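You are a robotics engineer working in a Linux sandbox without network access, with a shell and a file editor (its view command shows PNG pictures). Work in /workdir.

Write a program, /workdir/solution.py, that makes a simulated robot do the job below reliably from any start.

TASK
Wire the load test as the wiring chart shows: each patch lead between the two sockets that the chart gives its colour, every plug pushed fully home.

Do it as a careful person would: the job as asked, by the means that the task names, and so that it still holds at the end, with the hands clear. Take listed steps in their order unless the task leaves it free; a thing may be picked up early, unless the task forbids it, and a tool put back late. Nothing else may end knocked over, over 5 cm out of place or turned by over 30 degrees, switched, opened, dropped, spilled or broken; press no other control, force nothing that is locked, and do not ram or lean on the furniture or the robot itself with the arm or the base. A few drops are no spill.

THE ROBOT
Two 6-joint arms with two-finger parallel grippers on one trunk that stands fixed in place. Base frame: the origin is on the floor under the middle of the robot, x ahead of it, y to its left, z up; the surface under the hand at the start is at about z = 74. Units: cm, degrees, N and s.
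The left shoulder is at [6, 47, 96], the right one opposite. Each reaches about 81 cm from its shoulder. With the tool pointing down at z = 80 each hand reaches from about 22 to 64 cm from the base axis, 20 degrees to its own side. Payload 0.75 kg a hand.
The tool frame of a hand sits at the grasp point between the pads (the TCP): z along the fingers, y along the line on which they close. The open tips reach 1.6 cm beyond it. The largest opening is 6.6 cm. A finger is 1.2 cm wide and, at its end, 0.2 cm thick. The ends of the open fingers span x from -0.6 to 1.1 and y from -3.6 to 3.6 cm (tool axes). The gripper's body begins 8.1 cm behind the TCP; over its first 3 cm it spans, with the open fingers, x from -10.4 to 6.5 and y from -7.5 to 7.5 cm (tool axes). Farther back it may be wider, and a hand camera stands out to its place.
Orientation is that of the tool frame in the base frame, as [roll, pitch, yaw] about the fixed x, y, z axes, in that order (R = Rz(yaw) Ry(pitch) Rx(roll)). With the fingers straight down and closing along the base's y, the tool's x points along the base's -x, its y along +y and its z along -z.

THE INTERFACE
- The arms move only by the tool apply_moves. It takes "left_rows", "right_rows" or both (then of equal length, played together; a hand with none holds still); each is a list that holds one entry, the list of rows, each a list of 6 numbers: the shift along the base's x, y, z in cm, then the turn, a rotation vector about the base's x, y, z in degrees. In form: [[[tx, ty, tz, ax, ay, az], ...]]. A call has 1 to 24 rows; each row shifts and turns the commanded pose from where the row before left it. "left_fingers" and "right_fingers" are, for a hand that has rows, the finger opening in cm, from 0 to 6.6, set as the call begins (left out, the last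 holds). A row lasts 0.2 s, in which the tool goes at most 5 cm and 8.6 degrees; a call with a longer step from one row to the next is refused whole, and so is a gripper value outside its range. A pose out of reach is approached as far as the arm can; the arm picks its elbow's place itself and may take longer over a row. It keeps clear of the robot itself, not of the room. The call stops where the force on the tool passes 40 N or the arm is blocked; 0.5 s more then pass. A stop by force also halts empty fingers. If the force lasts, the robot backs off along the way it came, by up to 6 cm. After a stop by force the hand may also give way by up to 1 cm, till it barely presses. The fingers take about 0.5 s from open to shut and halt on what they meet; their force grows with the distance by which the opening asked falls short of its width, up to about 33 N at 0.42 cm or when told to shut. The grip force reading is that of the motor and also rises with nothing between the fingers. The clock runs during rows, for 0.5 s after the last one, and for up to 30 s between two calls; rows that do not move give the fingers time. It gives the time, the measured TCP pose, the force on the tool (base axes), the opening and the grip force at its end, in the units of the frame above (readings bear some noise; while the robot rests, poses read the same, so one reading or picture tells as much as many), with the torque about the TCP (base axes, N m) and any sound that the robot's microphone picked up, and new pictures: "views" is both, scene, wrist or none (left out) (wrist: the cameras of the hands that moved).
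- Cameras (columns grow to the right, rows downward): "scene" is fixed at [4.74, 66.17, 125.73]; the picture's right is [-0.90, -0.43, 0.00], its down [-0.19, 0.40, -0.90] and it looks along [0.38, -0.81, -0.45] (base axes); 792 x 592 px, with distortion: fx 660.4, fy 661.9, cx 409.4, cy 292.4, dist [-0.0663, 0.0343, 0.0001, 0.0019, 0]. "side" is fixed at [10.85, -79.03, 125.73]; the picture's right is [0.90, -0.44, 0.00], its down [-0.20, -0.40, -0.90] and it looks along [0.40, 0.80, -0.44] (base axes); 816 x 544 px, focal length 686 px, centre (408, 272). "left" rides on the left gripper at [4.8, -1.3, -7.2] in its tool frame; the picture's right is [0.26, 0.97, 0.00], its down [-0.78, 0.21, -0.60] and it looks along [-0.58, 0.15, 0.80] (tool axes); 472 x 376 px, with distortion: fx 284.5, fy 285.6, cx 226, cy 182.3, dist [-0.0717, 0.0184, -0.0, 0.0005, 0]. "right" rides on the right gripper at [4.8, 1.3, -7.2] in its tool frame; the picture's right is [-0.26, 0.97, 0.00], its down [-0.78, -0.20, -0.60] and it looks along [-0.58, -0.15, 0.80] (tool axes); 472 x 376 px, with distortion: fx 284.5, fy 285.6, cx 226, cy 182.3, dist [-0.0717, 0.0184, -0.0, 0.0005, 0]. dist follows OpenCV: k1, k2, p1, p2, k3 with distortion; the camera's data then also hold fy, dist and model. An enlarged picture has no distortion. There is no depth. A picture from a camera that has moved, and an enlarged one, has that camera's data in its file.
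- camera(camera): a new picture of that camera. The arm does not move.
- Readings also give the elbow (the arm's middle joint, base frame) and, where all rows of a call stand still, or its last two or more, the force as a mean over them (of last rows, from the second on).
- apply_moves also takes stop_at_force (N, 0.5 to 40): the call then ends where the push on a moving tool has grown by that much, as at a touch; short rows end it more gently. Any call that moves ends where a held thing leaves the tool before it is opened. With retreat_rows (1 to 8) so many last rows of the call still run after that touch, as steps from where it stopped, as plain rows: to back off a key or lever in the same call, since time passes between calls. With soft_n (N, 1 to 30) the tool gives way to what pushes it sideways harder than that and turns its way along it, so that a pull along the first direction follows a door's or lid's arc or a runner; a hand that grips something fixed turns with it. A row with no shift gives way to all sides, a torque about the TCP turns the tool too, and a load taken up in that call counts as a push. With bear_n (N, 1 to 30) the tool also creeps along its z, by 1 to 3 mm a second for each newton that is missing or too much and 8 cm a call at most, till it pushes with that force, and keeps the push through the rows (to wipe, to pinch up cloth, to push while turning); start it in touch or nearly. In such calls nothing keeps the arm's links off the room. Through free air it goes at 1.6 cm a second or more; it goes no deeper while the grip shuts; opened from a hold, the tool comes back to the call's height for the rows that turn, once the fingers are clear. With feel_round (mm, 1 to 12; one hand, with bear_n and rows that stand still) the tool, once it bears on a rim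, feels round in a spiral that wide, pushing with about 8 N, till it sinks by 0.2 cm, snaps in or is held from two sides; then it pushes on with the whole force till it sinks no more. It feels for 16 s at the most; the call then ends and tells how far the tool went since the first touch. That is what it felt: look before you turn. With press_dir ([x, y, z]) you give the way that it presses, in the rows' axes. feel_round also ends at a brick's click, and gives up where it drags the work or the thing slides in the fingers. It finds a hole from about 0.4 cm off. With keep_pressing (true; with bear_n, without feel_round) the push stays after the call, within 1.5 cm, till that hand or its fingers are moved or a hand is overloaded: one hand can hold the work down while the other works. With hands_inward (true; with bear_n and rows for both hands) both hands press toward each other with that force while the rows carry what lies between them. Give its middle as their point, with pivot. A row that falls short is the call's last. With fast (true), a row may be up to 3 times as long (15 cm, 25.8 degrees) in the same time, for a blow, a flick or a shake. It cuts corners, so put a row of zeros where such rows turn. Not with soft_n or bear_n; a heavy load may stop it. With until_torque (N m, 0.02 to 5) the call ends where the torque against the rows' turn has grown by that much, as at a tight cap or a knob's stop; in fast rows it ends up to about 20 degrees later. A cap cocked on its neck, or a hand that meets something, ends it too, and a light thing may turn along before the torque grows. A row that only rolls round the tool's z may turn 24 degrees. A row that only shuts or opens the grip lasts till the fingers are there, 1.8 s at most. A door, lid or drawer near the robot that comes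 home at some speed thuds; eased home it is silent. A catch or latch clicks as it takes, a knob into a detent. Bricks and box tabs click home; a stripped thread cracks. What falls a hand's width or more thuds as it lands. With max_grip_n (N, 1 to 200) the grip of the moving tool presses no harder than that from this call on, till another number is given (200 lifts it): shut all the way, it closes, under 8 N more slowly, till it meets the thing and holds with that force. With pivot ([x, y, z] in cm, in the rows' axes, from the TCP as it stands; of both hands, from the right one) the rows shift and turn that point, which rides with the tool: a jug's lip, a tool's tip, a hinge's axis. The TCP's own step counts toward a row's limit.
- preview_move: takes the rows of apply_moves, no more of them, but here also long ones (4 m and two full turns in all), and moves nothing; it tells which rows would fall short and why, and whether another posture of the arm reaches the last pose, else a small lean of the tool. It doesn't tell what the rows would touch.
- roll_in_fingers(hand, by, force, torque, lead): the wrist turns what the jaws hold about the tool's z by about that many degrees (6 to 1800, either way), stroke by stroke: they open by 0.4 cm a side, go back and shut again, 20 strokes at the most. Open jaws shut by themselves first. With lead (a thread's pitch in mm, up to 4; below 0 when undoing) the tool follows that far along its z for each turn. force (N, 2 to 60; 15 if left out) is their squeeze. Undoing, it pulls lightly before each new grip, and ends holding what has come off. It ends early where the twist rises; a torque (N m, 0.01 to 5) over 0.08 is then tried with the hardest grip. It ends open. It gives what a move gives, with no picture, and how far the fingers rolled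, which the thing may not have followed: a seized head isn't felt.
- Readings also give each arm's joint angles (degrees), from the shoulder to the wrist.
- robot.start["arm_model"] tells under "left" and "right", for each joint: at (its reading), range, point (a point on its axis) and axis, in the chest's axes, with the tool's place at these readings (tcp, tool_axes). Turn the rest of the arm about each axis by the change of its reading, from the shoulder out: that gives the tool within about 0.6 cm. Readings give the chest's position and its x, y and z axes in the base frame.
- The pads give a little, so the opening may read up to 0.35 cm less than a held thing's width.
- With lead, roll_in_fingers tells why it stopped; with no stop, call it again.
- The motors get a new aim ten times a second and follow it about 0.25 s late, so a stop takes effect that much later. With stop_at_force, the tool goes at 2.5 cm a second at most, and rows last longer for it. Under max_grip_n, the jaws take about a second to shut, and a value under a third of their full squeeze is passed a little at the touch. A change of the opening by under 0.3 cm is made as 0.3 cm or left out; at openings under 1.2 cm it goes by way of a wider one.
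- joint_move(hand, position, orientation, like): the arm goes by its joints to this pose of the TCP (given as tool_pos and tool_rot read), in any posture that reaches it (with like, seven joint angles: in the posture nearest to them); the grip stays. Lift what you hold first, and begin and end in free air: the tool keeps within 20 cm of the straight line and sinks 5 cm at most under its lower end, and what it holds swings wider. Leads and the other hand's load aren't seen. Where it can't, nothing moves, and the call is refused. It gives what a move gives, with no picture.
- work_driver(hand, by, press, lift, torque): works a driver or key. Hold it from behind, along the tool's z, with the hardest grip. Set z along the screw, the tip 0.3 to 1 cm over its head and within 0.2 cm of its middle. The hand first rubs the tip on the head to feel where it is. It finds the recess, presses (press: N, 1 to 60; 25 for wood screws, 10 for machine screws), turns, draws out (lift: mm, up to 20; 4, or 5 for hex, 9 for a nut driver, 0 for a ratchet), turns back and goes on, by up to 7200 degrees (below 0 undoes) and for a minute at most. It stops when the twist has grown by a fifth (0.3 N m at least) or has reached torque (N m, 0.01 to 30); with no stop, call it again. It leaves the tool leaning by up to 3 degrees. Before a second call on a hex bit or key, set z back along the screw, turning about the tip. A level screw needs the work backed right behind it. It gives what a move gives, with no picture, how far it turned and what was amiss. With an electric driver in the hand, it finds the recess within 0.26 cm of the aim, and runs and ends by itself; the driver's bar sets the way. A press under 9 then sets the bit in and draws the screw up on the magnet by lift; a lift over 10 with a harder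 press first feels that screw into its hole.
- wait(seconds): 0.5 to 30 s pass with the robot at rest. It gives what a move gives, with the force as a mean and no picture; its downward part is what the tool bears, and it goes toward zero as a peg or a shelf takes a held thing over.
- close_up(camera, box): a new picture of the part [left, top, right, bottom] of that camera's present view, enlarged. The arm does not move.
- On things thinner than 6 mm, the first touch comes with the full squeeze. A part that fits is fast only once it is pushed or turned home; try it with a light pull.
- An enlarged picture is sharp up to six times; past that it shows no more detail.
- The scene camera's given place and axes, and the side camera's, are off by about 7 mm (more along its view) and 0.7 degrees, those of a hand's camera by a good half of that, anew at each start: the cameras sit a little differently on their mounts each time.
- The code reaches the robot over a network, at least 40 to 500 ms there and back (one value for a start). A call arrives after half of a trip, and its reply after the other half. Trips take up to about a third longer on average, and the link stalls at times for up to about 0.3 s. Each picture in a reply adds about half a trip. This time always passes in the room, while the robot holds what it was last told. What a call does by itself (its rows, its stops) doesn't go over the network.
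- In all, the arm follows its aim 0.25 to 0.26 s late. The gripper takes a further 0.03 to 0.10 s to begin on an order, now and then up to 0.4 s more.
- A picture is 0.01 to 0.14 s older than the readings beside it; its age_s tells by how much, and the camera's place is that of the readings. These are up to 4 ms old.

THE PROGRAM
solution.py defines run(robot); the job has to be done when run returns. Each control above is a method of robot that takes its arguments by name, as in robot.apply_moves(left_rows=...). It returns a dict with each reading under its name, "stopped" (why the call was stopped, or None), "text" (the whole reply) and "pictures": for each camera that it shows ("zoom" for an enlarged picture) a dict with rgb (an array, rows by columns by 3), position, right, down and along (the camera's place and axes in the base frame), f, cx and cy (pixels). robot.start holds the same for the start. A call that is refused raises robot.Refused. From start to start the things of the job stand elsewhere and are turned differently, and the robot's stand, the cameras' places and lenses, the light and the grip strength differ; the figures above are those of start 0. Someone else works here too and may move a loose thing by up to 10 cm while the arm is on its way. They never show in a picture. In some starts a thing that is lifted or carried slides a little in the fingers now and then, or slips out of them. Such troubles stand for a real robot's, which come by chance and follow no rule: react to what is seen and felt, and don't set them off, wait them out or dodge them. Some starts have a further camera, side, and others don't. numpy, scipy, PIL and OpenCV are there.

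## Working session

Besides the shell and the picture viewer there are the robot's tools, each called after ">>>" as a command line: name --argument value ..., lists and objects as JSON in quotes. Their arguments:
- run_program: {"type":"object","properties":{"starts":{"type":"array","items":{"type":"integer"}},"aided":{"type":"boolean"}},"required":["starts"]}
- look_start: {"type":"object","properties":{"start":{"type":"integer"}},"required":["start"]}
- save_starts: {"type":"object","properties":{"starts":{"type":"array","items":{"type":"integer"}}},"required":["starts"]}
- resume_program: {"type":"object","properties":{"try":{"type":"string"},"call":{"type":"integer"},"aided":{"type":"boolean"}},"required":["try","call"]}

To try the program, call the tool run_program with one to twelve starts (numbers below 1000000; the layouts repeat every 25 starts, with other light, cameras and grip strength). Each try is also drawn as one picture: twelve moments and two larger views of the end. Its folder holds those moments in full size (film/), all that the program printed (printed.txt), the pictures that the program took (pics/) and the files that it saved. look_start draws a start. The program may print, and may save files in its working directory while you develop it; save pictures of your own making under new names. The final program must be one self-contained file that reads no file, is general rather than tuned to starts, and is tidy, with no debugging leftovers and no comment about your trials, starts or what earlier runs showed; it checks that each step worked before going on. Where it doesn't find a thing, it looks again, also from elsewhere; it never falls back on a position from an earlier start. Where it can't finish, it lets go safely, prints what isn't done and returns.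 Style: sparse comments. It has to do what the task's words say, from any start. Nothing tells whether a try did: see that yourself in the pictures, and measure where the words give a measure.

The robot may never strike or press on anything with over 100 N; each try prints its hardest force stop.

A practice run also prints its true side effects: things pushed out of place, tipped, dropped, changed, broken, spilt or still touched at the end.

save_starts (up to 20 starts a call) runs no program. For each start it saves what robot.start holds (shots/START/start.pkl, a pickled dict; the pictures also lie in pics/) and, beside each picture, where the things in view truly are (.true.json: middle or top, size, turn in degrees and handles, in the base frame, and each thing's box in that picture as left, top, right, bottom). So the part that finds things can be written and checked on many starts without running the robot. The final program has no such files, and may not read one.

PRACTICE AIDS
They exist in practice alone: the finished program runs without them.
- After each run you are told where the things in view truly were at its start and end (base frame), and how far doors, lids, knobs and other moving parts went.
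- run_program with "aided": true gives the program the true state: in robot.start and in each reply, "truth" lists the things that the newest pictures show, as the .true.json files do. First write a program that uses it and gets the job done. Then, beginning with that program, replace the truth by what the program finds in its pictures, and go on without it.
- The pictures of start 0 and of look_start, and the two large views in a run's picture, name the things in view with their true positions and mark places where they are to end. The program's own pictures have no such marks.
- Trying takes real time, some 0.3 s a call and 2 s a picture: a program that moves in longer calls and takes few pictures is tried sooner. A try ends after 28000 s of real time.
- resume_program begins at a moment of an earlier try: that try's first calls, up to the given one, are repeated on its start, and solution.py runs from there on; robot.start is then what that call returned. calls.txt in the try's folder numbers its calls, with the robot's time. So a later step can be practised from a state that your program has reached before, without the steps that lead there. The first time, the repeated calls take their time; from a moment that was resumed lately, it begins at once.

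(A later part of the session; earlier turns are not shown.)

>>> run_program --starts '[1,2,3,7,4,5]' --aided true

```text
start 1: the program ran to its end; ended at 1221 s after 467 calls; force stops 0; side effects: none; picture: runs/016_start1/film.png
truly, at the start (base frame, cm): yellow patch lead middle [28.3, 24.6, 74.3]; yellow patch plug middle [39.5, 25.5, 74.6], turned -98.0 degrees; yellow patch plug middle [38.8, 20.7, 74.6], turned -98.0 degrees; red patch lead middle [33.2, 8.8, 74.4]; red patch plug middle [41.9, 15.7, 74.6], turned -67.0 degrees; red patch plug middle [44.1, 11.4, 74.6], turned -63.0 degrees; green patch lead middle [30.1, 8.3, 74.5]; green patch plug middle [41.4, 6.3, 74.6], turned -111.0 degrees; green patch plug middle [38.3, 0.8, 74.6], turned -124.0 degrees; black patch lead middle [35.7, -6.7, 74.3]; black patch plug middle [46.7, -4.9, 74.6], turned -93.0 degrees; black patch plug middle [46.4, -9.6, 74.6], turned -93.0 degrees; blue patch lead middle [32.0, -24.7, 74.3]; blue patch plug middle [42.2, -20.0, 74.6], turned -78.0 degrees; blue patch plug middle [43.2, -24.7, 74.6], turned -78.0 degrees; mains adapter box middle [39.1, -32.5, 76.0], turned -6.0 degrees
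truly, at the end (base frame, cm): yellow patch lead middle [41.2, 12.6, 76.3]; yellow patch plug middle [50.9, 21.8, 78.0], turned -90.0 degrees; yellow patch plug middle [50.9, 3.6, 78.0], turned -90.0 degrees; red patch lead middle [39.3, 16.8, 75.3]; red patch plug middle [50.9, 26.2, 78.0], turned -90.0 degrees; red patch plug middle [40.6, 0.0, 74.6], turned -167.0 degrees; green patch lead middle [43.1, -8.4, 76.5]; green patch plug middle [50.9, -9.6, 78.0], turned -89.0 degrees; green patch plug middle [50.2, -15.9, 78.0], turned -93.0 degrees; black patch lead middle [42.0, -2.2, 75.3]; black patch plug middle [45.7, -7.3, 76.1], turned -74.0 degrees; black patch plug middle [50.9, -0.8, 78.0], turned -90.0 degrees; blue patch lead middle [40.6, -12.2, 77.0]; blue patch plug middle [50.9, -5.2, 78.0], turned -91.0 degrees; blue patch plug middle [50.9, -20.4, 78.0], turned -90.0 degrees; long thumb nut middle [34.1, 55.6, 79.6], turned -90.0 degrees
truly, parts that move: shipping carton left bottom flap turns from 90 (shut) to 0 (open) degrees: 0 at the start, 0 to 0 on the way, 0 at the end
6 {'green': 4.3, 'yellow': 1, 'red': 6, 'black': 7} 467

start 2: the program ran to its end; ended at 980 s after 395 calls; force stops 1, the hardest at 49 N; side effects: none; picture: runs/016_start2/film.png
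truly, at the start (base frame, cm): yellow patch lead middle [33.3, 24.7, 74.3]; yellow patch plug middle [43.7, 20.6, 74.6], turned -124.0 degrees; yellow patch plug middle [41.0, 16.6, 74.6], turned -124.0 degrees; red patch lead middle [35.8, 3.0, 74.3]; red patch plug middle [45.0, 9.4, 74.6], turned -68.0 degrees; red patch plug middle [46.8, 5.0, 74.6], turned -68.0 degrees; green patch lead middle [31.3, -5.3, 74.3]; green patch plug middle [41.5, -0.8, 74.6], turned -78.0 degrees; green patch plug middle [42.5, -5.5, 74.6], turned -78.0 degrees; black patch lead middle [36.0, -18.1, 74.3]; black patch plug middle [44.2, -10.6, 74.6], turned -63.0 degrees; black patch plug middle [46.6, -14.7, 74.6], turned -59.0 degrees; blue patch lead middle [32.3, -21.9, 74.4]; blue patch plug middle [43.3, -19.5, 74.6], turned -83.0 degrees; blue patch plug middle [43.2, -23.6, 74.6], turned -89.0 degrees; burnt power module middle [34.1, 39.0, 74.9], turned -84.0 degrees
truly, at the end (base frame, cm): yellow patch lead middle [39.4, 16.8, 76.1]; yellow patch plug middle [50.9, 16.8, 78.0], turned -90.0 degrees; yellow patch plug middle [46.1, 23.4, 74.7], turned -55.0 degrees; red patch lead middle [40.6, 15.3, 75.8]; red patch plug middle [50.9, 21.2, 78.0], turned -89.0 degrees; red patch plug middle [50.9, 9.7, 78.0], turned -90.0 degrees; green patch lead middle [38.0, -17.3, 75.7]; green patch plug middle [41.9, -4.1, 74.6], turned -29.0 degrees; green patch plug middle [50.9, -21.0, 78.0], turned -90.0 degrees; black patch lead middle [39.4, -10.0, 75.4]; black patch plug middle [47.6, -7.5, 74.6], turned -92.0 degrees; black patch plug middle [50.2, -5.8, 77.9], turned -89.0 degrees; blue patch lead middle [40.7, -17.5, 76.4]; blue patch plug middle [50.9, -10.2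, 78.0], turned -90.0 degrees; blue patch plug middle [50.9, -25.4, 78.0], turned -90.0 degrees; long thumb nut middle [31.7, 54.1, 79.7], turned -41.0 degrees
truly, parts that move: shipping carton left bottom flap turns from 90 (shut) to 0 (open) degrees: 0 at the start, 0 to 0 on the way, 0 at the end
5 {'green': 6.3, 'yellow': 5.3, 'red': 2, 'black': 5.3} 395

start 3: the program ran to its end; ended at 1140 s after 429 calls; force stops 4, the hardest at 60 N; side effects: none; picture: runs/016_start3/film.png
truly, at the start (base frame, cm): yellow patch lead middle [28.9, 30.0, 74.3]; yellow patch plug middle [39.4, 33.6, 74.6], turned -84.0 degrees; yellow patch plug middle [40.0, 28.9, 74.6], turned -84.0 degrees; red patch lead middle [28.5, 19.2, 74.3]; red patch plug middle [39.4, 21.6, 74.6], turned -90.0 degrees; red patch plug middle [39.4, 16.8, 74.6], turned -90.0 degrees; green patch lead middle [38.4, 4.1, 74.4]; green patch plug middle [46.3, 11.8, 74.6], turned -58.0 degrees; green patch plug middle [48.9, 7.8, 74.6], turned -58.0 degrees; black patch lead middle [27.1, 5.0, 74.3]; black patch plug middle [38.0, 2.2, 74.6], turned -117.0 degrees; black patch plug middle [35.8, -2.1, 74.6], turned -117.0 degrees; blue patch lead middle [33.5, -19.7, 74.3]; blue patch plug middle [42.7, -13.3, 74.6], turned -68.0 degrees; blue patch plug middle [44.5, -17.7, 74.6], turned -68.0 degrees; burnt power module middle [34.1, 49.0, 74.9], turned -84.0 degrees
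truly, at the end (base frame, cm): yellow patch lead middle [41.2, 18.6, 76.0]; yellow patch plug middle [50.2, 26.8, 77.9], turned -90.0 degrees; yellow patch plug middle [50.9, 8.6, 78.0], turned -90.0 degrees; red patch lead middle [40.5, 23.7, 76.2]; red patch plug middle [50.4, 31.2, 78.0], turned -89.0 degrees; red patch plug middle [50.2, 19.7, 77.9], turned -87.0 degrees; green patch lead middle [38.4, 4.3, 74.3]; green patch plug middle [47.9, 8.9, 74.6], turned -74.0 degrees; green patch plug middle [48.8, 7.7, 74.6], turned -62.0 degrees; black patch lead middle [36.4, 6.3, 75.3]; black patch plug middle [50.3, 4.2, 78.0], turned -90.0 degrees; black patch plug middle [36.8, -4.3, 74.6], turned -140.0 degrees; blue patch lead middle [40.8, -8.0, 76.2]; blue patch plug middle [50.9, -0.2, 78.0], turned -90.0 degrees; blue patch plug middle [50.9, -15.4, 78.0], turned -90.0 degrees; shipping carton left bottom flap middle [29.1, -43.5, 74.8], turned to 0.0 degrees (shut 90.0, open 0.0)
truly, parts that move: shipping carton left bottom flap turns from 90 (shut) to 0 (open) degrees: 0 at the start, 0 to 0 on the way, 0 at the end
3 {'red': 3.3, 'yellow': 7.8999999999999995, 'green': 5.3, 'black': 4.6} 429

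start 7: the program ran to its end; ended at 1101 s after 477 calls; force stops 1, the hardest at 47 N; side effects: none; picture: runs/016_start7/film.png
truly, at the start (base frame, cm): yellow patch lead middle [31.9, 27.2, 74.3]; yellow patch plug middle [42.6, 24.0, 74.6], turned -120.0 degrees; yellow patch plug middle [40.2, 19.8, 74.6], turned -120.0 degrees; red patch lead middle [26.4, 7.2, 74.3]; red patch plug middle [36.9, 10.9, 74.6], turned -83.0 degrees; red patch plug middle [37.5, 6.2, 74.6], turned -83.0 degrees; green patch lead middle [36.7, -2.0, 74.3]; green patch plug middle [44.7, 5.9, 74.6], turned -58.0 degrees; green patch plug middle [47.2, 1.9, 74.6], turned -58.0 degrees; black patch lead middle [29.4, -10.4, 74.3]; black patch plug middle [40.6, -10.7, 74.6], turned -104.0 degrees; black patch plug middle [39.5, -15.3, 74.6], turned -104.0 degrees; blue patch lead middle [29.2, -17.8, 74.3]; blue patch plug middle [39.9, -21.2, 74.6], turned -120.0 degrees; blue patch plug middle [37.5, -25.4, 74.6], turned -120.0 degrees; mains adapter box middle [39.1, -37.5, 76.0], turned -6.0 degrees
truly, at the end (base frame, cm): yellow patch lead middle [41.5, 9.6, 76.5]; yellow patch plug middle [43.3, 16.1, 75.2], turned -83.0 degrees; yellow patch plug middle [50.2, -1.3, 78.0], turned -93.0 degrees; red patch lead middle [41.3, 13.2, 75.6]; red patch plug middle [50.9, 21.2, 78.0], turned -90.0 degrees; red patch plug middle [50.9, 9.7, 78.0], turned -90.0 degrees; green patch lead middle [39.4, -17.8, 76.0]; green patch plug middle [50.1, -14.6, 77.9], turned -90.0 degrees; green patch plug middle [50.2, -20.9, 78.0], turned -92.0 degrees; black patch lead middle [43.1, 11.9, 76.3]; black patch plug middle [50.3, 5.3, 77.9], turned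 -93.0 degrees; black patch plug middle [46.3, 7.3, 74.6], turned 7.0 degrees; blue patch lead middle [41.1, -16.4, 76.5]; blue patch plug middle [50.9, -10.2, 78.0], turned -91.0 degrees; blue patch plug middle [50.9, -25.4, 78.0], turned -91.0 degrees; long thumb nut middle [33.1, 51.9, 79.7], turned -60.0 degrees
truly, parts that move: shipping carton left bottom flap turns from 90 (shut) to 0 (open) degrees: 0 at the start, 0 to 0 on the way, 0 at the end
5 {'black': 7.8999999999999995, 'blue': 1, 'green': 4.3, 'yellow': 5.3} 477

start 4: the program ran to its end; ended at 1076 s after 390 calls; force stops 0; side effects: none; picture: runs/016_start4/film.png
truly, at the start (base frame, cm): yellow patch lead middle [30.3, 24.8, 74.3]; yellow patch plug middle [41.5, 24.0, 74.6], turned -107.0 degrees; yellow patch plug middle [40.1, 19.4, 74.6], turned -107.0 degrees; red patch lead middle [35.7, 6.1, 74.3]; red patch plug middle [46.6, 8.3, 74.6], turned -91.0 degrees; red patch plug middle [46.5, 3.5, 74.6], turned -91.0 degrees; green patch lead middle [39.6, -10.2, 74.3]; green patch plug middle [49.0, -11.4, 74.6], turned -88.0 degrees; green patch plug middle [49.2, -16.2, 74.6], turned -88.0 degrees; black patch lead middle [28.0, -17.9, 74.3]; black patch plug middle [37.0, -11.1, 74.6], turned -65.0 degrees; black patch plug middle [39.0, -15.5, 74.6], turned -65.0 degrees; blue patch lead middle [31.8, -24.7, 74.3]; blue patch plug middle [42.7, -22.0, 74.6], turned -89.0 degrees; blue patch plug middle [42.8, -26.8, 74.6], turned -89.0 degrees; mains adapter box middle [39.1, -37.5, 76.0], turned -6.0 degrees
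truly, at the end (base frame, cm): yellow patch lead middle [41.3, 8.4, 76.5]; yellow patch plug middle [50.9, 16.8, 78.0], turned -90.0 degrees; yellow patch plug middle [50.9, -1.4, 78.0], turned -90.0 degrees; red patch lead middle [40.7, 12.5, 75.4]; red patch plug middle [50.9, 21.2, 78.0], turned -90.0 degrees; red patch plug middle [49.3, 3.7, 74.6], turned -106.0 degrees; green patch lead middle [43.8, -12.4, 76.9]; green patch plug middle [50.9, -14.6, 78.0], turned -90.0 degrees; green patch plug middle [50.9, -21.0, 78.0], turned -90.0 degrees; black patch lead middle [44.0, -0.1, 76.3]; black patch plug middle [50.7, 5.3, 78.0], turned -91.0 degrees; black patch plug middle [50.9, -5.8, 78.0], turned -90.0 degrees; blue patch lead middle [40.8, -17.8, 76.1]; blue patch plug middle [50.9, -10.2, 78.0], turned -90.0 degrees; blue patch plug middle [50.9, -25.4, 78.0], turned -90.0 degrees; long thumb nut middle [34.1, 50.6, 79.6], turned -90.0 degrees
truly, parts that move: shipping carton left bottom flap turns from 90 (shut) to 0 (open) degrees: 0 at the start, 0 to 0 on the way, 0 at the end
8 {'red': 7.8, 'black': 3.8999999999999995} 390

start 5: the program ran to its end; ended at 1655 s after 635 calls; force stops 3, the hardest at 45 N; side effects: none; picture: runs/016_start5/film.png
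truly, at the start (base frame, cm): yellow patch lead middle [29.1, 14.7, 74.3]; yellow patch plug middle [38.0, 21.4, 74.6], turned -66.0 degrees; yellow patch plug middle [40.0, 17.1, 74.6], turned -66.0 degrees; red patch lead middle [35.5, 8.6, 74.3]; red patch plug middle [46.5, 10.5, 74.6], turned -93.0 degrees; red patch plug middle [46.2, 5.7, 74.6], turned -93.0 degrees; green patch lead middle [26.8, -0.4, 74.3]; green patch plug middle [37.9, -0.4, 74.6], turned -102.0 degrees; green patch plug middle [37.0, -5.2, 74.6], turned -104.0 degrees; black patch lead middle [37.0, -4.7, 74.3]; black patch plug middle [48.2, -4.0, 74.6], turned -99.0 degrees; black patch plug middle [47.4, -8.7, 74.6], turned -99.0 degrees; blue patch lead middle [31.5, -22.6, 74.3]; blue patch plug middle [41.7, -18.0, 74.6], turned -78.0 degrees; blue patch plug middle [42.7, -22.7, 74.6], turned -78.0 degrees; mains adapter box middle [39.1, -37.5, 76.0], turned -6.0 degrees
truly, at the end (base frame, cm): yellow patch lead middle [40.8, 8.7, 76.7]; yellow patch plug middle [50.9, 16.8, 78.0], turned -90.0 degrees; yellow patch plug middle [50.1, -1.3, 77.9], turned -92.0 degrees; red patch lead middle [41.4, 13.2, 76.4]; red patch plug middle [50.9, 21.2, 78.0], turned -90.0 degrees; red patch plug middle [50.9, 9.7, 78.0], turned -90.0 degrees; green patch lead middle [38.5, -22.0, 75.5]; green patch plug middle [44.3, -13.1, 74.6], turned -55.0 degrees; green patch plug middle [50.9, -21.0, 78.0], turned -89.0 degrees; black patch lead middle [37.0, -5.1, 74.3]; black patch plug middle [48.2, -4.0, 74.6], turned -98.0 degrees; black patch plug middle [47.5, -8.7, 74.6], turned -97.0 degrees; blue patch lead middle [40.8, -17.8, 76.1]; blue patch plug middle [50.9, -10.2, 78.0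], turned -89.0 degrees; blue patch plug middle [50.9, -25.4, 78.0], turned -90.0 degrees; long thumb nut middle [31.5, 53.0, 79.7], turned -2.0 degrees
truly, parts that move: shipping carton left bottom flap turns from 90 (shut) to 0 (open) degrees: 0 at the start, 0 to 0 on the way, 0 at the end
5 {'green': 6.6, 'yellow': 3, 'black': 7.499999999999999} 635
```

```bash
cd /workdir; cat > dev/sum.sh <<'E'
#!/bin/bash
# one line per attempt
for d in "$@"; do echo "== $d"; grep -E "WIRE|TROUBLE|PUSHED|MISSED|WAY|Error|CHART|NOTE" runs/$d/log.txt | sed -E "s/np.int64|np.float64//g; s/colour=|plug=|socket=|grip=|text=|roll=|load=|heard=|depth=//g; s/ +/ /g; s/^[0-9]+ WAY along=([-0-9.]+) left=([0-9.]+) right=([0-9.]+)/way \1,\2,\3/; s/way 0.00,1.30,1.30//; s/^[0-9]+ PUSHED/P/; s/^[0-9]+ MISSED/miss/; s/^[0-9]+ TROUBLE/!!/; s/the [a-z]+ plug //; s/CHART wiring=\(.*/chart ok/; s/\[ /[/; s/([0-9]\.[0-9])[0-9]+/\1/g" | awk '/WIRE/{sub(/WIRE /,"");printf "\n%s",$0;next} {printf " %s",$0} END{print ""}'; done
E
chmod +x dev/sum.sh; dev/sum.sh 016_start3 | cut -c1-170; cat runs/016_start*/log.txt | grep TROUBLE | sed -E 's/^[0-9]+ //; s/red|green|blue|black|yellow/X/' | sort | uniq -c | sort -rn
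```

```text
== 016_start3
 15 chart ok
15 red [0.9 39.3 21.1 -1. ] 0 left [25, 0, 0] 0  P 34 False P 26 False !! the plug does not go home
62 yellow [0.9 39.8 28.4 5.2 ] 4 left [25, 0, 0] 0  P 18 True
81 yellow [0.9 40.3 32.3 77.6 ] 1 left [25, 0, 0] 0 way 3.0,1.3,1.3 P 34 False !! the plug does not go home !! no yellow plug is within reach
122 red [0.9 42.4 9.0 -44. ] 2 left [25, 0, 0] 0  !! is not in the fingers
146 blue [0.9 43.9 -18.5 21.6 ] 9 right [25, 0, 0] 0  P 22 True
170 blue [0.9 47.9 -11.0 6.4 ] 6 right [25, 0, 0] 10  P 18 True
195 green [0.5 38.2 58.1 5. ] None left [10, 0, 0] 0 way -1.0,1.3,1.3 !! something is in the way of the green plug
209 green [0.5 31.8 58.1 171.6 ] None left [0, 0, 180] 0  !! something is in the way of the green plug
220 black [0.5 48.5 39.3 1.2 ] 5 left [20, 0, 0] -10  !! is not in the fingers
239 black [0.5 42.3 39.3 2.2 ] 5 left [15, 0, 0] -10  !! is not in the fingers !! no yellow plug is within reach
264 red [0.9 42.6 9.1 -45. ] 2 left [25, 0, 0] 0  P 14 False !! the plug does not go home
299 green [0.5 37.9 57.8 2.6 ] None left [10, 0, 0] 0 way 0.0,1.1,1.3 !! something is in the way of the green plug
310 black [0.5 48.9 39.3 0.4 ] 5 left [20, 0, 0] -10  !! is not in the fingers
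321 green [0.5 31.7 59.0 -136.8 ] None left [0, 0, 180] 0 !! is not where it was
322 black [0.5 48.9 39.3 -0.6 ] 5 left [20, 0, 0] -10 !! is not where it was
323 green [0.6 31.5 58.5 -86.8 ] None left [10, 0, 0] 0 way 0.0,1.3,0.9 !! something is in the way of the green plug
334 black [0.5 43.5 39.4 2.2 ] 5 left [15, 0, 0] -10 !! is not where it was
339 yellow [0.4 37.7 21.2 -133.6 ] None left [0, -5, 180] 0 !! is not where it was
344 black [0.8 37.6 2.3 -29. ] 5 left [25, 0, 0] -5  miss 0.1 P 26 False !! the plug does not go home
393 red [0.5 36.9 63.7 -132.6 ] None left [0, 0, 180] 0 !! is not where it was
400 yellow [0.4 37.8 21.1 -132.4 ] None left [0, -5, 180] 0 !! is not where it was
413 yellow [0.4 37.8 21.2 -132.6 ] None left [0, -5, 180] 0 !! is not where it was
418 green [0.8 48.4 6.8 27.4 ] 8 right [25, 10, 0] 0 way 0.0,1.3,1.1 !! something is in the way of the green plug !! no yellow plug is within reach
     37 TROUBLE text=the X plug is not in the fingers
     32 TROUBLE text=the X plug is not where it was
     23 TROUBLE text=something is in the way of the X plug
     16 TROUBLE text=the plug does not go home
      6 TROUBLE text=no X plug is within reach
      3 TROUBLE text=the plug sits badly in the fingers
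      3 TROUBLE text=the pin cannot be lined up
      2 TROUBLE text=the plug has slipped out of the fingers
```

```bash
cd /workdir; ls; ls dev runs; wc -l dev/p*_*.py; cat solution.py; cat dev/p1_base.py
```

```text
dev
pics
runs
shots
solution.py
start0
v
dev:
__pycache__
ba.py
build.py
fitk.py
full.py
geo.py
kin.py
lib.py
mont.py
nv.py
p1_base.py
p2_plugs.py
p3_held.py
p4_hand.py
p5_job.py
plot.py
rec.py
sum.sh
truth.py
vis.py

runs:
002_start1
004_start0
005_start0
006_start0
007_start0
008_start0
009_start0
010_start0
011_start0
012_start0
013_start1
013_start2
013_start3
013_start4
013_start5
013_start6
014_start2
014_start3
014_start6
015_start1
015_start2
015_start3
015_start7
016_start1
016_start2
016_start3
016_start4
016_start5
016_start7
  391 dev/p1_base.py
   88 dev/p2_plugs.py
   90 dev/p3_held.py
   62 dev/p4_hand.py
  377 dev/p5_job.py
 1008 total
import sys,traceback; sys.path.insert(0,'/workdir/dev')
from full import *
import rec
class Dev(Job):
    note=rec.note
def run(robot):
    R=rec.Rec(robot); j=Dev(R)
    try: j.work()
    except Exception as e: R.say(traceback.format_exc()); print(repr(e))
    finally: print(len(j.seated),{k:v for k,v in j.failures.items() if type(k)==str},R.n); rec.save(R)
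"""Wire the load test: read the chart, then plug each lead into its two sockets."""
from collections import Counter
from itertools import permutations, product

import cv2
import numpy as np
from scipy.optimize import least_squares
from scipy.spatial.transform import Rotation as Rot

COLOURS = ('red', 'yellow', 'green', 'blue', 'black')
SOCKETS = 2 * len(COLOURS)
TABLE, PANEL = 74.0, 52.0
RING_R, HOLE_R = 0.8, 0.235
BARREL_R, PIN_R = 0.59, 0.2
SHOULDER, PIN_ROOT, PIN_TIP = 1.33, 1.5, 3.1
X, Y, Z = np.eye(3)

JOINTS = [0, 1, 3, 4, 5, 6]
PLAY = np.radians([0.2, 0.7, 0.5, 0.15, 0.2, 0.1])
STIFFNESS = np.degrees([1.33, 4.0, 5.0, 0.93, 1.8, 0.5]) * 100
OFFSET_SPREAD = np.radians([0.9, 0.35, 0.35, 2.5, 1.5, 2.3])
OPEN = 6.6


class Failed(Exception):
    """A step did not work; the caller may try it another way."""


class Moved(Failed):
    """A plug no longer lies where it was seen."""


def unit(v):
    return v / np.linalg.norm(v, axis=-1, keepdims=True)


def heading(yaw):
    yaw = np.radians(yaw)
    return np.stack([np.cos(yaw), np.sin(yaw), np.zeros_like(yaw)], -1)


def attitude(yaw=0.0, pitch=0.0, roll=0.0):
    """Fingers down, leaning forward by pitch, rolled about the heading."""
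    return Rot.from_euler('ZXY', [yaw, roll, 180 - pitch], degrees=True)


def split(motion, step):
    """Equal rows that add up to this shift and turn."""
    count = int(max(np.linalg.norm(motion[:3]) / step, np.linalg.norm(motion[3:]) / 7.5)) + 1
    return [motion / count] * count


def climb(score, start, steps, shrinks=(1, 0.4, 0.15)):
    """Coarse-to-fine grid search; score takes many trials at once."""
    grid = np.array(list(product(range(-2, 3), repeat=len(start)))) * steps
    best = np.array(start, float)
    for shrink in shrinks:
        trials = best + grid * shrink
        values = score(trials, shrink)
        best = trials[values.argmax()]
    return best, values.max()


class Arm:
    """One arm, moved and located by its calibrated kinematics."""

    def __init__(self, robot, name):
        self.robot, self.name = robot, name
        self.side = 1 if name == 'left' else -1
        model, chest = robot.start['arm_model'][name], np.array(robot.start['chest position'])
        self.rest = np.radians(model['at'])[JOINTS]
        self.points = np.array(model['point'])[JOINTS] + chest
        self.axes = unit(np.array(model['axis'])[JOINTS])
        self.tool = np.array(model['tcp']) + chest, Rot.from_matrix(np.array(model['tool_axes']).T).as_matrix()
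        self.offsets, self.slack, self.lead = np.zeros((3, 6))
        self.mount, self.panel_error = np.zeros(3), 0.0
        self.table, self.touched, self.parked = TABLE, False, False
        self.read(robot.start)

    def read(self, reply):
        self.reply = reply
        self.q = np.radians(reply[self.name + '_joint angles'])[JOINTS]
        self.width = reply[self.name + '_width']
        self.force = np.array(reply.get(self.name + '_mean force', reply[self.name + '_ft_force']))
        self.reading = (np.array(reply[self.name + '_tool_pos']),
                        Rot.from_euler('xyz', reply[self.name + '_tool_rot'], degrees=True))
        self.pos, self.rot = self.true_pose(self.q, *self.reading)

    def forward(self, q):
        turn, shift, points, axes = np.eye(3), np.zeros(3), [], []
        for point, axis, step in zip(self.points, self.axes,
                                     Rot.from_rotvec(self.axes * (q - self.rest)[:, None]).as_matrix()):
            points.append(turn @ point + shift)
            axes.append(turn @ axis)
            shift = shift + turn @ (point - step @ point)
            turn = turn @ step
        pos = turn @ self.tool[0] + shift
        return pos, turn @ self.tool[1], np.vstack([np.cross(axes, pos - points).T, np.transpose(axes)])

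    def error(self, q, offsets=None):
        """Shift and turn from the read pose to the true one."""
        p0, r0, _ = self.forward(q)
        p1, r1, _ = self.forward(q + (self.offsets if offsets is None else offsets))
        return p1 - p0, Rot.from_matrix(r1 @ r0.T)

    def true_pose(self, q, pos, rot):
        shift, turn = self.error(q)
        return pos + shift, turn * rot

    def joint_change(self, start, shift, turn):
        """How the joints move when the tool shifts and turns along a straight line."""
        q, weights = start.copy(), np.array([1, 1, 1, 20, 20, 20])
        p0, r0, _ = self.forward(q)
        count = int(max(np.linalg.norm(shift) / 2, np.linalg.norm(turn) / 0.05)) + 1
        for part in np.r_[np.linspace(0, 1, count + 1)[1:], 1, 1]:
            p, r, jac = self.forward(q)
            miss = np.r_[p0 + shift * part - p, (Rot.from_rotvec(turn * part) * Rot.from_matrix(r0 @ r.T)).as_rotvec()]
            jac = jac * weights[:, None]
            q += np.linalg.solve(jac.T @ jac + 0.3 * np.eye(6), jac.T @ (miss * weights))
        return q - start

    def posture(self, pos, rot):
        """Share of the arm's full stretch, and the wrist's bend (degrees) in the arm's plane and across it."""
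        shoulder, elbow, wrist = self.points[[1, 2, 4]]
        upper, lower = np.linalg.norm(elbow - shoulder), np.linalg.norm(wrist - elbow)
        along = rot.apply(Z)
        span = pos - along * np.linalg.norm(self.tool[0] - wrist) - shoulder
        length, out = np.linalg.norm(span), unit(span * [1, 1, 0])
        forearm = np.arcsin(span[2] / length) - np.arccos(
            min(1.0, (length ** 2 + lower ** 2 - upper ** 2) / (2 * length * lower)))
        return (length / (upper + lower), np.degrees(forearm - np.arctan2(along[2], along @ out)),
                np.degrees(np.arcsin(np.cross(out, along)[2])))

    def send(self, rows, fingers=None, look=False, **options):
        options[self.name + '_rows'] = [np.asarray(rows, float).tolist()]
        if fingers is not None:
            options[self.name + '_fingers'] = fingers
        if look:
            options['views'] = 'wrist'
        self.read(self.robot.apply_moves(**options))
        return self.reply

    def move(self, *path, step=4.0, rest=1, **options):
        """Along straight lines through true poses (place, attitude), taking up the play of the joints."""
        q, (pos, rot), rows = self.q, self.reading, []
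        for place, aim in path:
            here, facing = self.true_pose(q, pos, rot)
            change = self.joint_change(q, place - here, (aim * facing.inv()).as_rotvec())
            lean = np.tanh(change / np.radians(0.2))
            slack = PLAY * lean + self.slack * (1 - np.abs(lean))
            extra = self.forward(q + change)[2] @ slack - self.forward(q)[2] @ self.slack
            q, self.slack = q + change, slack
            shift, turn = self.error(q)
            leg = np.r_[place - shift - pos, (turn.inv() * aim * rot.inv()).as_rotvec()] + extra
            pos, rot = place - shift, turn.inv() * aim
            rows += split(np.r_[leg[:3], np.degrees(leg[3:])], step)
        rows += [np.zeros(6)] * rest
        while len(rows) > 24:
            self.send(rows[:12], options.get('fingers'))
            rows = rows[12:]
        return self.send(rows, **options)

    def grip(self, width, look=False):
        return self.send(np.zeros((4, 6)), width, look)

    def bear(self, force, advance=0.0):
        """Put the command so far beyond the hand that the soft joints push a held plug straight with this force."""
        pos, rot, jac = self.forward(self.q)
        pin = rot @ [-1.5, 0, 2.3]
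        torques = (jac[:3] + np.cross(jac[3:].T, pin).T).T @ force
        ahead, turned, _ = self.forward(self.q + torques / STIFFNESS)
        lead = np.r_[ahead - pos, Rot.from_matrix(turned @ rot.T).as_rotvec(degrees=True)]
        rows = split(np.r_[advance * X, 0, 0, 0], 0.35) if advance else []
        rows += split(lead - self.lead, 0.45 if np.any(force) else 1.5) + [np.zeros(6)] * 2
        self.send(rows)
        self.lead = lead * (not self.reply['stopped'])
        return self.reply

    def view(self):
        return View(self, self.reply['pictures'][self.name])

    def zoom(self, points, margin):
        """An enlarged picture that holds these points."""
        size = np.array(self.robot.start['pictures'][self.name]['rgb'].shape[1::-1])
        lens = self.robot.start['pictures'][self.name]
        wide = View(self, lens, self.camera_pose())
        uv = wide.project(points)
        half = size * min(max((np.ptp(uv, axis=0) / 2 + margin) / size), 0.5)
        middle = np.clip((uv.min(0) + uv.max(0)) / 2, half, size - half)
        reply = self.robot.close_up(camera=self.name, box=np.r_[middle - half, middle + half].tolist())
        return View(self, reply['pictures']['zoom'])

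    def camera_pose(self):
        start = self.robot.start
        picture = start['pictures'][self.name]
        turn = self.reading[1] * Rot.from_euler('xyz', start[self.name + '_tool_rot'], degrees=True).inv()
        return (self.reading[0] + turn.apply(np.subtract(picture['position'], start[self.name + '_tool_pos'])),
                turn.apply([picture[k] for k in ('right', 'down', 'along')]))


class View:
    """A wrist picture with its camera at the calibrated place."""

    def __init__(self, arm, picture, pose=None):
        self.arm, self.rgb = arm, picture['rgb']
        self.f = np.array([picture['f'], picture.get('fy', picture['f'])])
        self.centre = np.array([picture['cx'], picture['cy']])
        self.k1, self.k2 = picture.get('dist', (0, 0))[:2]
        self.clear = np.ones(self.rgb.shape[:2], np.float32)
        pos, axes = pose or (picture['position'], [picture[k] for k in ('right', 'down', 'along')])
        self.taken = arm.q, arm.reading, np.array(pos), Rot.from_matrix(np.transpose(axes))
        self.place()

    def place(self, offsets=None):
        q, (tcp, rot), pos, axes = self.taken
        shift, turn = self.arm.error(q, offsets)
        self.tcp, self.rot = tcp + shift, turn * rot
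        self.pos = self.tcp + turn.apply(pos - tcp) + self.rot.apply(self.arm.mount)
        self.axes = (turn * axes).as_matrix()

    def project(self, points):
        c = (np.asarray(points) - self.pos) @ self.axes
        n = c[..., :2] / np.maximum(c[..., 2:], 1e-3)
        r2 = np.minimum((n * n).sum(-1, keepdims=True), 2.0)
        return n * (1 + self.k1 * r2 + self.k2 * r2 * r2) * self.f + self.centre

    def hit(self, pixels, axis, value):
        """Where the rays of these pixels meet the plane on which coordinate axis has that value."""
        n = bent = (np.asarray(pixels, float) - self.centre) / self.f
        for _ in range(5):
            r2 = (n * n).sum(-1, keepdims=True)
            n = bent / (1 + self.k1 * r2 + self.k2 * r2 * r2)
        ray = np.concatenate([n, np.ones_like(n[..., :1])], -1) @ self.axes.T
        return self.pos + ray * ((value - self.pos[axis]) / ray[..., axis:axis + 1])

    def sample(self, image, points):
        uv = self.project(points).astype(np.float32)
        return cv2.remap(image, uv[..., 0], uv[..., 1], cv2.INTER_LINEAR)


def plane_grid(origin, across, down, width, height, scale):
    i, j = np.meshgrid(np.arange(int(width * scale)), np.arange(int(height * scale)))
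    return origin + (i[..., None] * across + j[..., None] * down) / scale


def peaks(score, least, gap):
    top = (score >= cv2.dilate(score, np.ones((gap, gap), np.uint8))) & (score > least)
    top[[0, -1]] = top[:, [0, -1]] = False
    return np.argwhere(top)


def subpixel(score, j, i):
    def offset(a, b, c):
        return 0.5 * (a - c) / min(a - 2 * b + c, -1e-9)
    return np.array([i + offset(*score[j, i - 1:i + 2]), j + offset(*score[j - 1:j + 2, i])])


def correlate(image, template, support):
    t = (template - template[support].mean()) * support
    box = support.astype(np.float32) / support.sum()
    mean = cv2.filter2D(image, -1, box)
    spread = np.sqrt(np.maximum(cv2.filter2D(image * image, -1, box) - mean * mean, 25))
    return cv2.filter2D(image, -1, (t / np.sqrt((t * t).sum() * support.sum())).astype(np.float32)) / spread


def find_rings(view, panel_x):
    """Pixels of the socket rings that lie in one row, from left to right."""
    scale, origin = 10, np.array([panel_x, 55, TABLE + 16])
    gray = view.sample(view.rgb.astype(np.float32).mean(2), plane_grid(origin, -Y, -Z, 110, 24, scale))
    blur = scale * np.linalg.norm(view.pos - [panel_x, view.pos[1], TABLE]) / view.f[0]
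    radius = np.hypot(*np.mgrid[-14:15, -14:15]) / scale
    score = np.zeros_like(gray)
    for size in (0.77, 0.94, 1.12):
        ring = ((radius < RING_R * size) & (radius > HOLE_R * size)).astype(np.float32)
        score = np.maximum(score, correlate(gray, cv2.GaussianBlur(ring, (0, 0), blur), radius < 1.23 * size))
    found = []
    for j, i in peaks(score, 0.7, 15):
        patch = gray[j - 14:j + 15, i - 14:i + 15]
        if patch.shape == radius.shape:
            inner, outer = patch[(radius > 0.35) & (radius < 0.55)], patch[(radius > 1.05) & (radius < 1.3)]
            if np.median(inner) > 1.5 * np.median(outer) and np.percentile(outer, 5) > 0:
                found.append(subpixel(score, j, i) / scale)
    found = np.array(sorted(found, key=lambda p: p[0])).reshape(-1, 2)
    row = found[:0]
    for k, a in enumerate(found):
        for b in found[k + 1:]:
            d = unit(b - a)
            near = np.abs((found - a) @ [d[1], -d[0]]) < 0.3
            if abs(d[1]) < 0.25 and near.sum() > len(row):
                row = found[near]
    return view.project(origin - row @ [Y, Z])


def match_row(view, pixels, sockets, doubt):
    """Which socket each ring is, from the pattern of their gaps; None if that is not clear."""
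    if len(pixels) < 2:
        return None
    seen, known = view.hit(pixels, 0, sockets[:, 0].mean())[:, 1], sockets[:, 1]
    fits = []
    for i in range(len(known)):
        for j in range(i + len(seen) - 1, len(known)):
            stretch = (known[j] - known[i]) / (seen[-1] - seen[0])
            mapped = known[i] + stretch * (seen - seen[0])
            index = np.abs(mapped[:, None] - known).argmin(1)
            cost = (((mapped - known[index]) / 0.35) ** 2).sum() + (np.log(stretch) / (0.03 * doubt)) ** 2
            fits.append((cost + ((mapped - seen).mean() / doubt) ** 2, tuple(index)))
    fits.sort()
    if fits and fits[0][0] < 25 and not any(c < fits[0][0] + 6 and k != fits[0][1] for c, k in fits):
        return np.array(fits[0][1])
    return None


def fit_rig(arms, sightings, sockets):
    """Socket places that explain all ring sightings; sets the joint offsets of the arms as well."""
    def places(p):
        y = p[15:]
        return np.c_[p[12] + p[14] * (y - y.mean()), y, np.full(len(y), p[13])]

    def misfit(p):
        out = [p[:12], p[14:15] / 0.02]
        for view, pixels, index in sightings:
            offsets = p[:12].reshape(2, 6)[arms.index(view.arm)] * OFFSET_SPREAD
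            view.place(offsets)
            out.append((view.project(places(p)[index]) - pixels).ravel() * 2 / np.sqrt(len(index)))
            out.append((view.tcp - view.taken[1][0]) / 1.5)
        return np.concatenate(out)

    first = np.r_[np.concatenate([arm.offsets / OFFSET_SPREAD for arm in arms]),
                  sockets[:, 0].mean(), sockets[:, 2].mean(), 0, sockets[:, 1]]
    p = least_squares(misfit, first, loss='soft_l1', ftol=1e-4).x
    for arm, offsets in zip(arms, p[:12].reshape(2, 6)):
        arm.offsets = offsets * OFFSET_SPREAD
        arm.read(arm.reply)
    return places(p)


def calibrate_fingers(arm, views):
    """Find what the open fingers hide, and from their tips where the camera really sits."""
    brightest = cv2.GaussianBlur(np.max([v.rgb for v in views], 0).max(2), (0, 0), 1)
    labels = cv2.connectedComponents((brightest < 0.5 * np.median(brightest[:60])).astype(np.uint8))[1]
    view, fingers, corners, tips = views[0], np.zeros(labels.shape, bool), [], []
    for side in (-1, 1):
        tip, inward, shank = view.tcp + view.rot.apply(
            [[0.6, side * OPEN / 2, 1.6], [1.6, side * (OPEN / 2 - 1), 1.6], [0.6, side * (OPEN / 2 + 0.8), -0.5]])
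        u, v = view.project(shank).astype(int)
        near = labels[v - 15:v + 15, u - 15:u + 15]
        if not near.any():
            raise Failed('the fingers are not seen')
        finger = labels == np.bincount(near[near > 0]).argmax()
        pixels = np.argwhere(finger)[:, ::-1]
        pixels = pixels[np.linalg.norm(pixels - view.project(tip), axis=1) < 45]
        way = unit(view.project(inward) - view.project(tip))
        corners.append(pixels[np.argsort(pixels @ way)[-3:]].mean(0) + 1.5 * way)
        tips.append(tip)
        fingers |= finger

    def misfit(mount):
        return np.r_[(view.project(tips - view.rot.apply(mount)) - corners).ravel(), mount / 0.5]

    arm.mount = arm.mount + least_squares(misfit, np.zeros(3)).x
    arm.clear = 1 - cv2.dilate(fingers.astype(np.float32), np.ones((7, 7), np.uint8))
    for view in views:
        view.place()




def read_chart(view, middle):
    """Lead colours of the sockets from left to right: lines across the chart that cut ten wires vote on them."""
    scale, votes = 10, Counter()
    hues = {'red': (1, 0, 0), 'yellow': (1, 0.8, 0), 'green': (0, 1, 0.4), 'blue': (0, 0.35, 1)}
    for tilt in (-0.04, -0.02, 0, 0.02, 0.04):
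        grid = plane_grid(middle + [15, 30, 24 - 30 * tilt], tilt * Z - Y, -Z, 60, 28, scale)
        flat = cv2.GaussianBlur(view.sample(view.rgb.astype(np.float32), grid), (0, 0), 0.8)
        paper = cv2.morphologyEx(flat, cv2.MORPH_CLOSE, np.ones((1, 13), np.uint8)) + 1
        tint = flat / paper
        ink = (tint.min(2) < 0.7) & (paper.min(2) > 0.6 * np.percentile(paper.min(2), 95))
        for row, marks in zip(tint, ink):
            ends = np.flatnonzero(np.diff(np.r_[0, marks, 0])).reshape(-1, 2)
            names = []
            for a, b in ends:
                c = row[a + row[a:b].min(1).argmin()]
                hue = (c - c.min()) / (np.ptp(c) + 1e-6)
                names.append('black' if np.ptp(c) < 0.25 * (1 - c.min())
                             else min(hues, key=lambda name: np.linalg.norm(hue - hues[name])))
            for k in range(len(names) - SOCKETS + 1):
                gaps = np.diff(ends[k:k + SOCKETS].mean(1))
                if sorted(names[k:k + SOCKETS]) == sorted(COLOURS * 2) and gaps.max() < 2.2 * gaps.min():
                    votes[tuple(names[k:k + SOCKETS])] += 1
    (wiring, count), (_, rival) = (votes.most_common(2) + [(None, 0)] * 2)[:2]
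    return wiring if count >= 4 + 2 * rival else None
```

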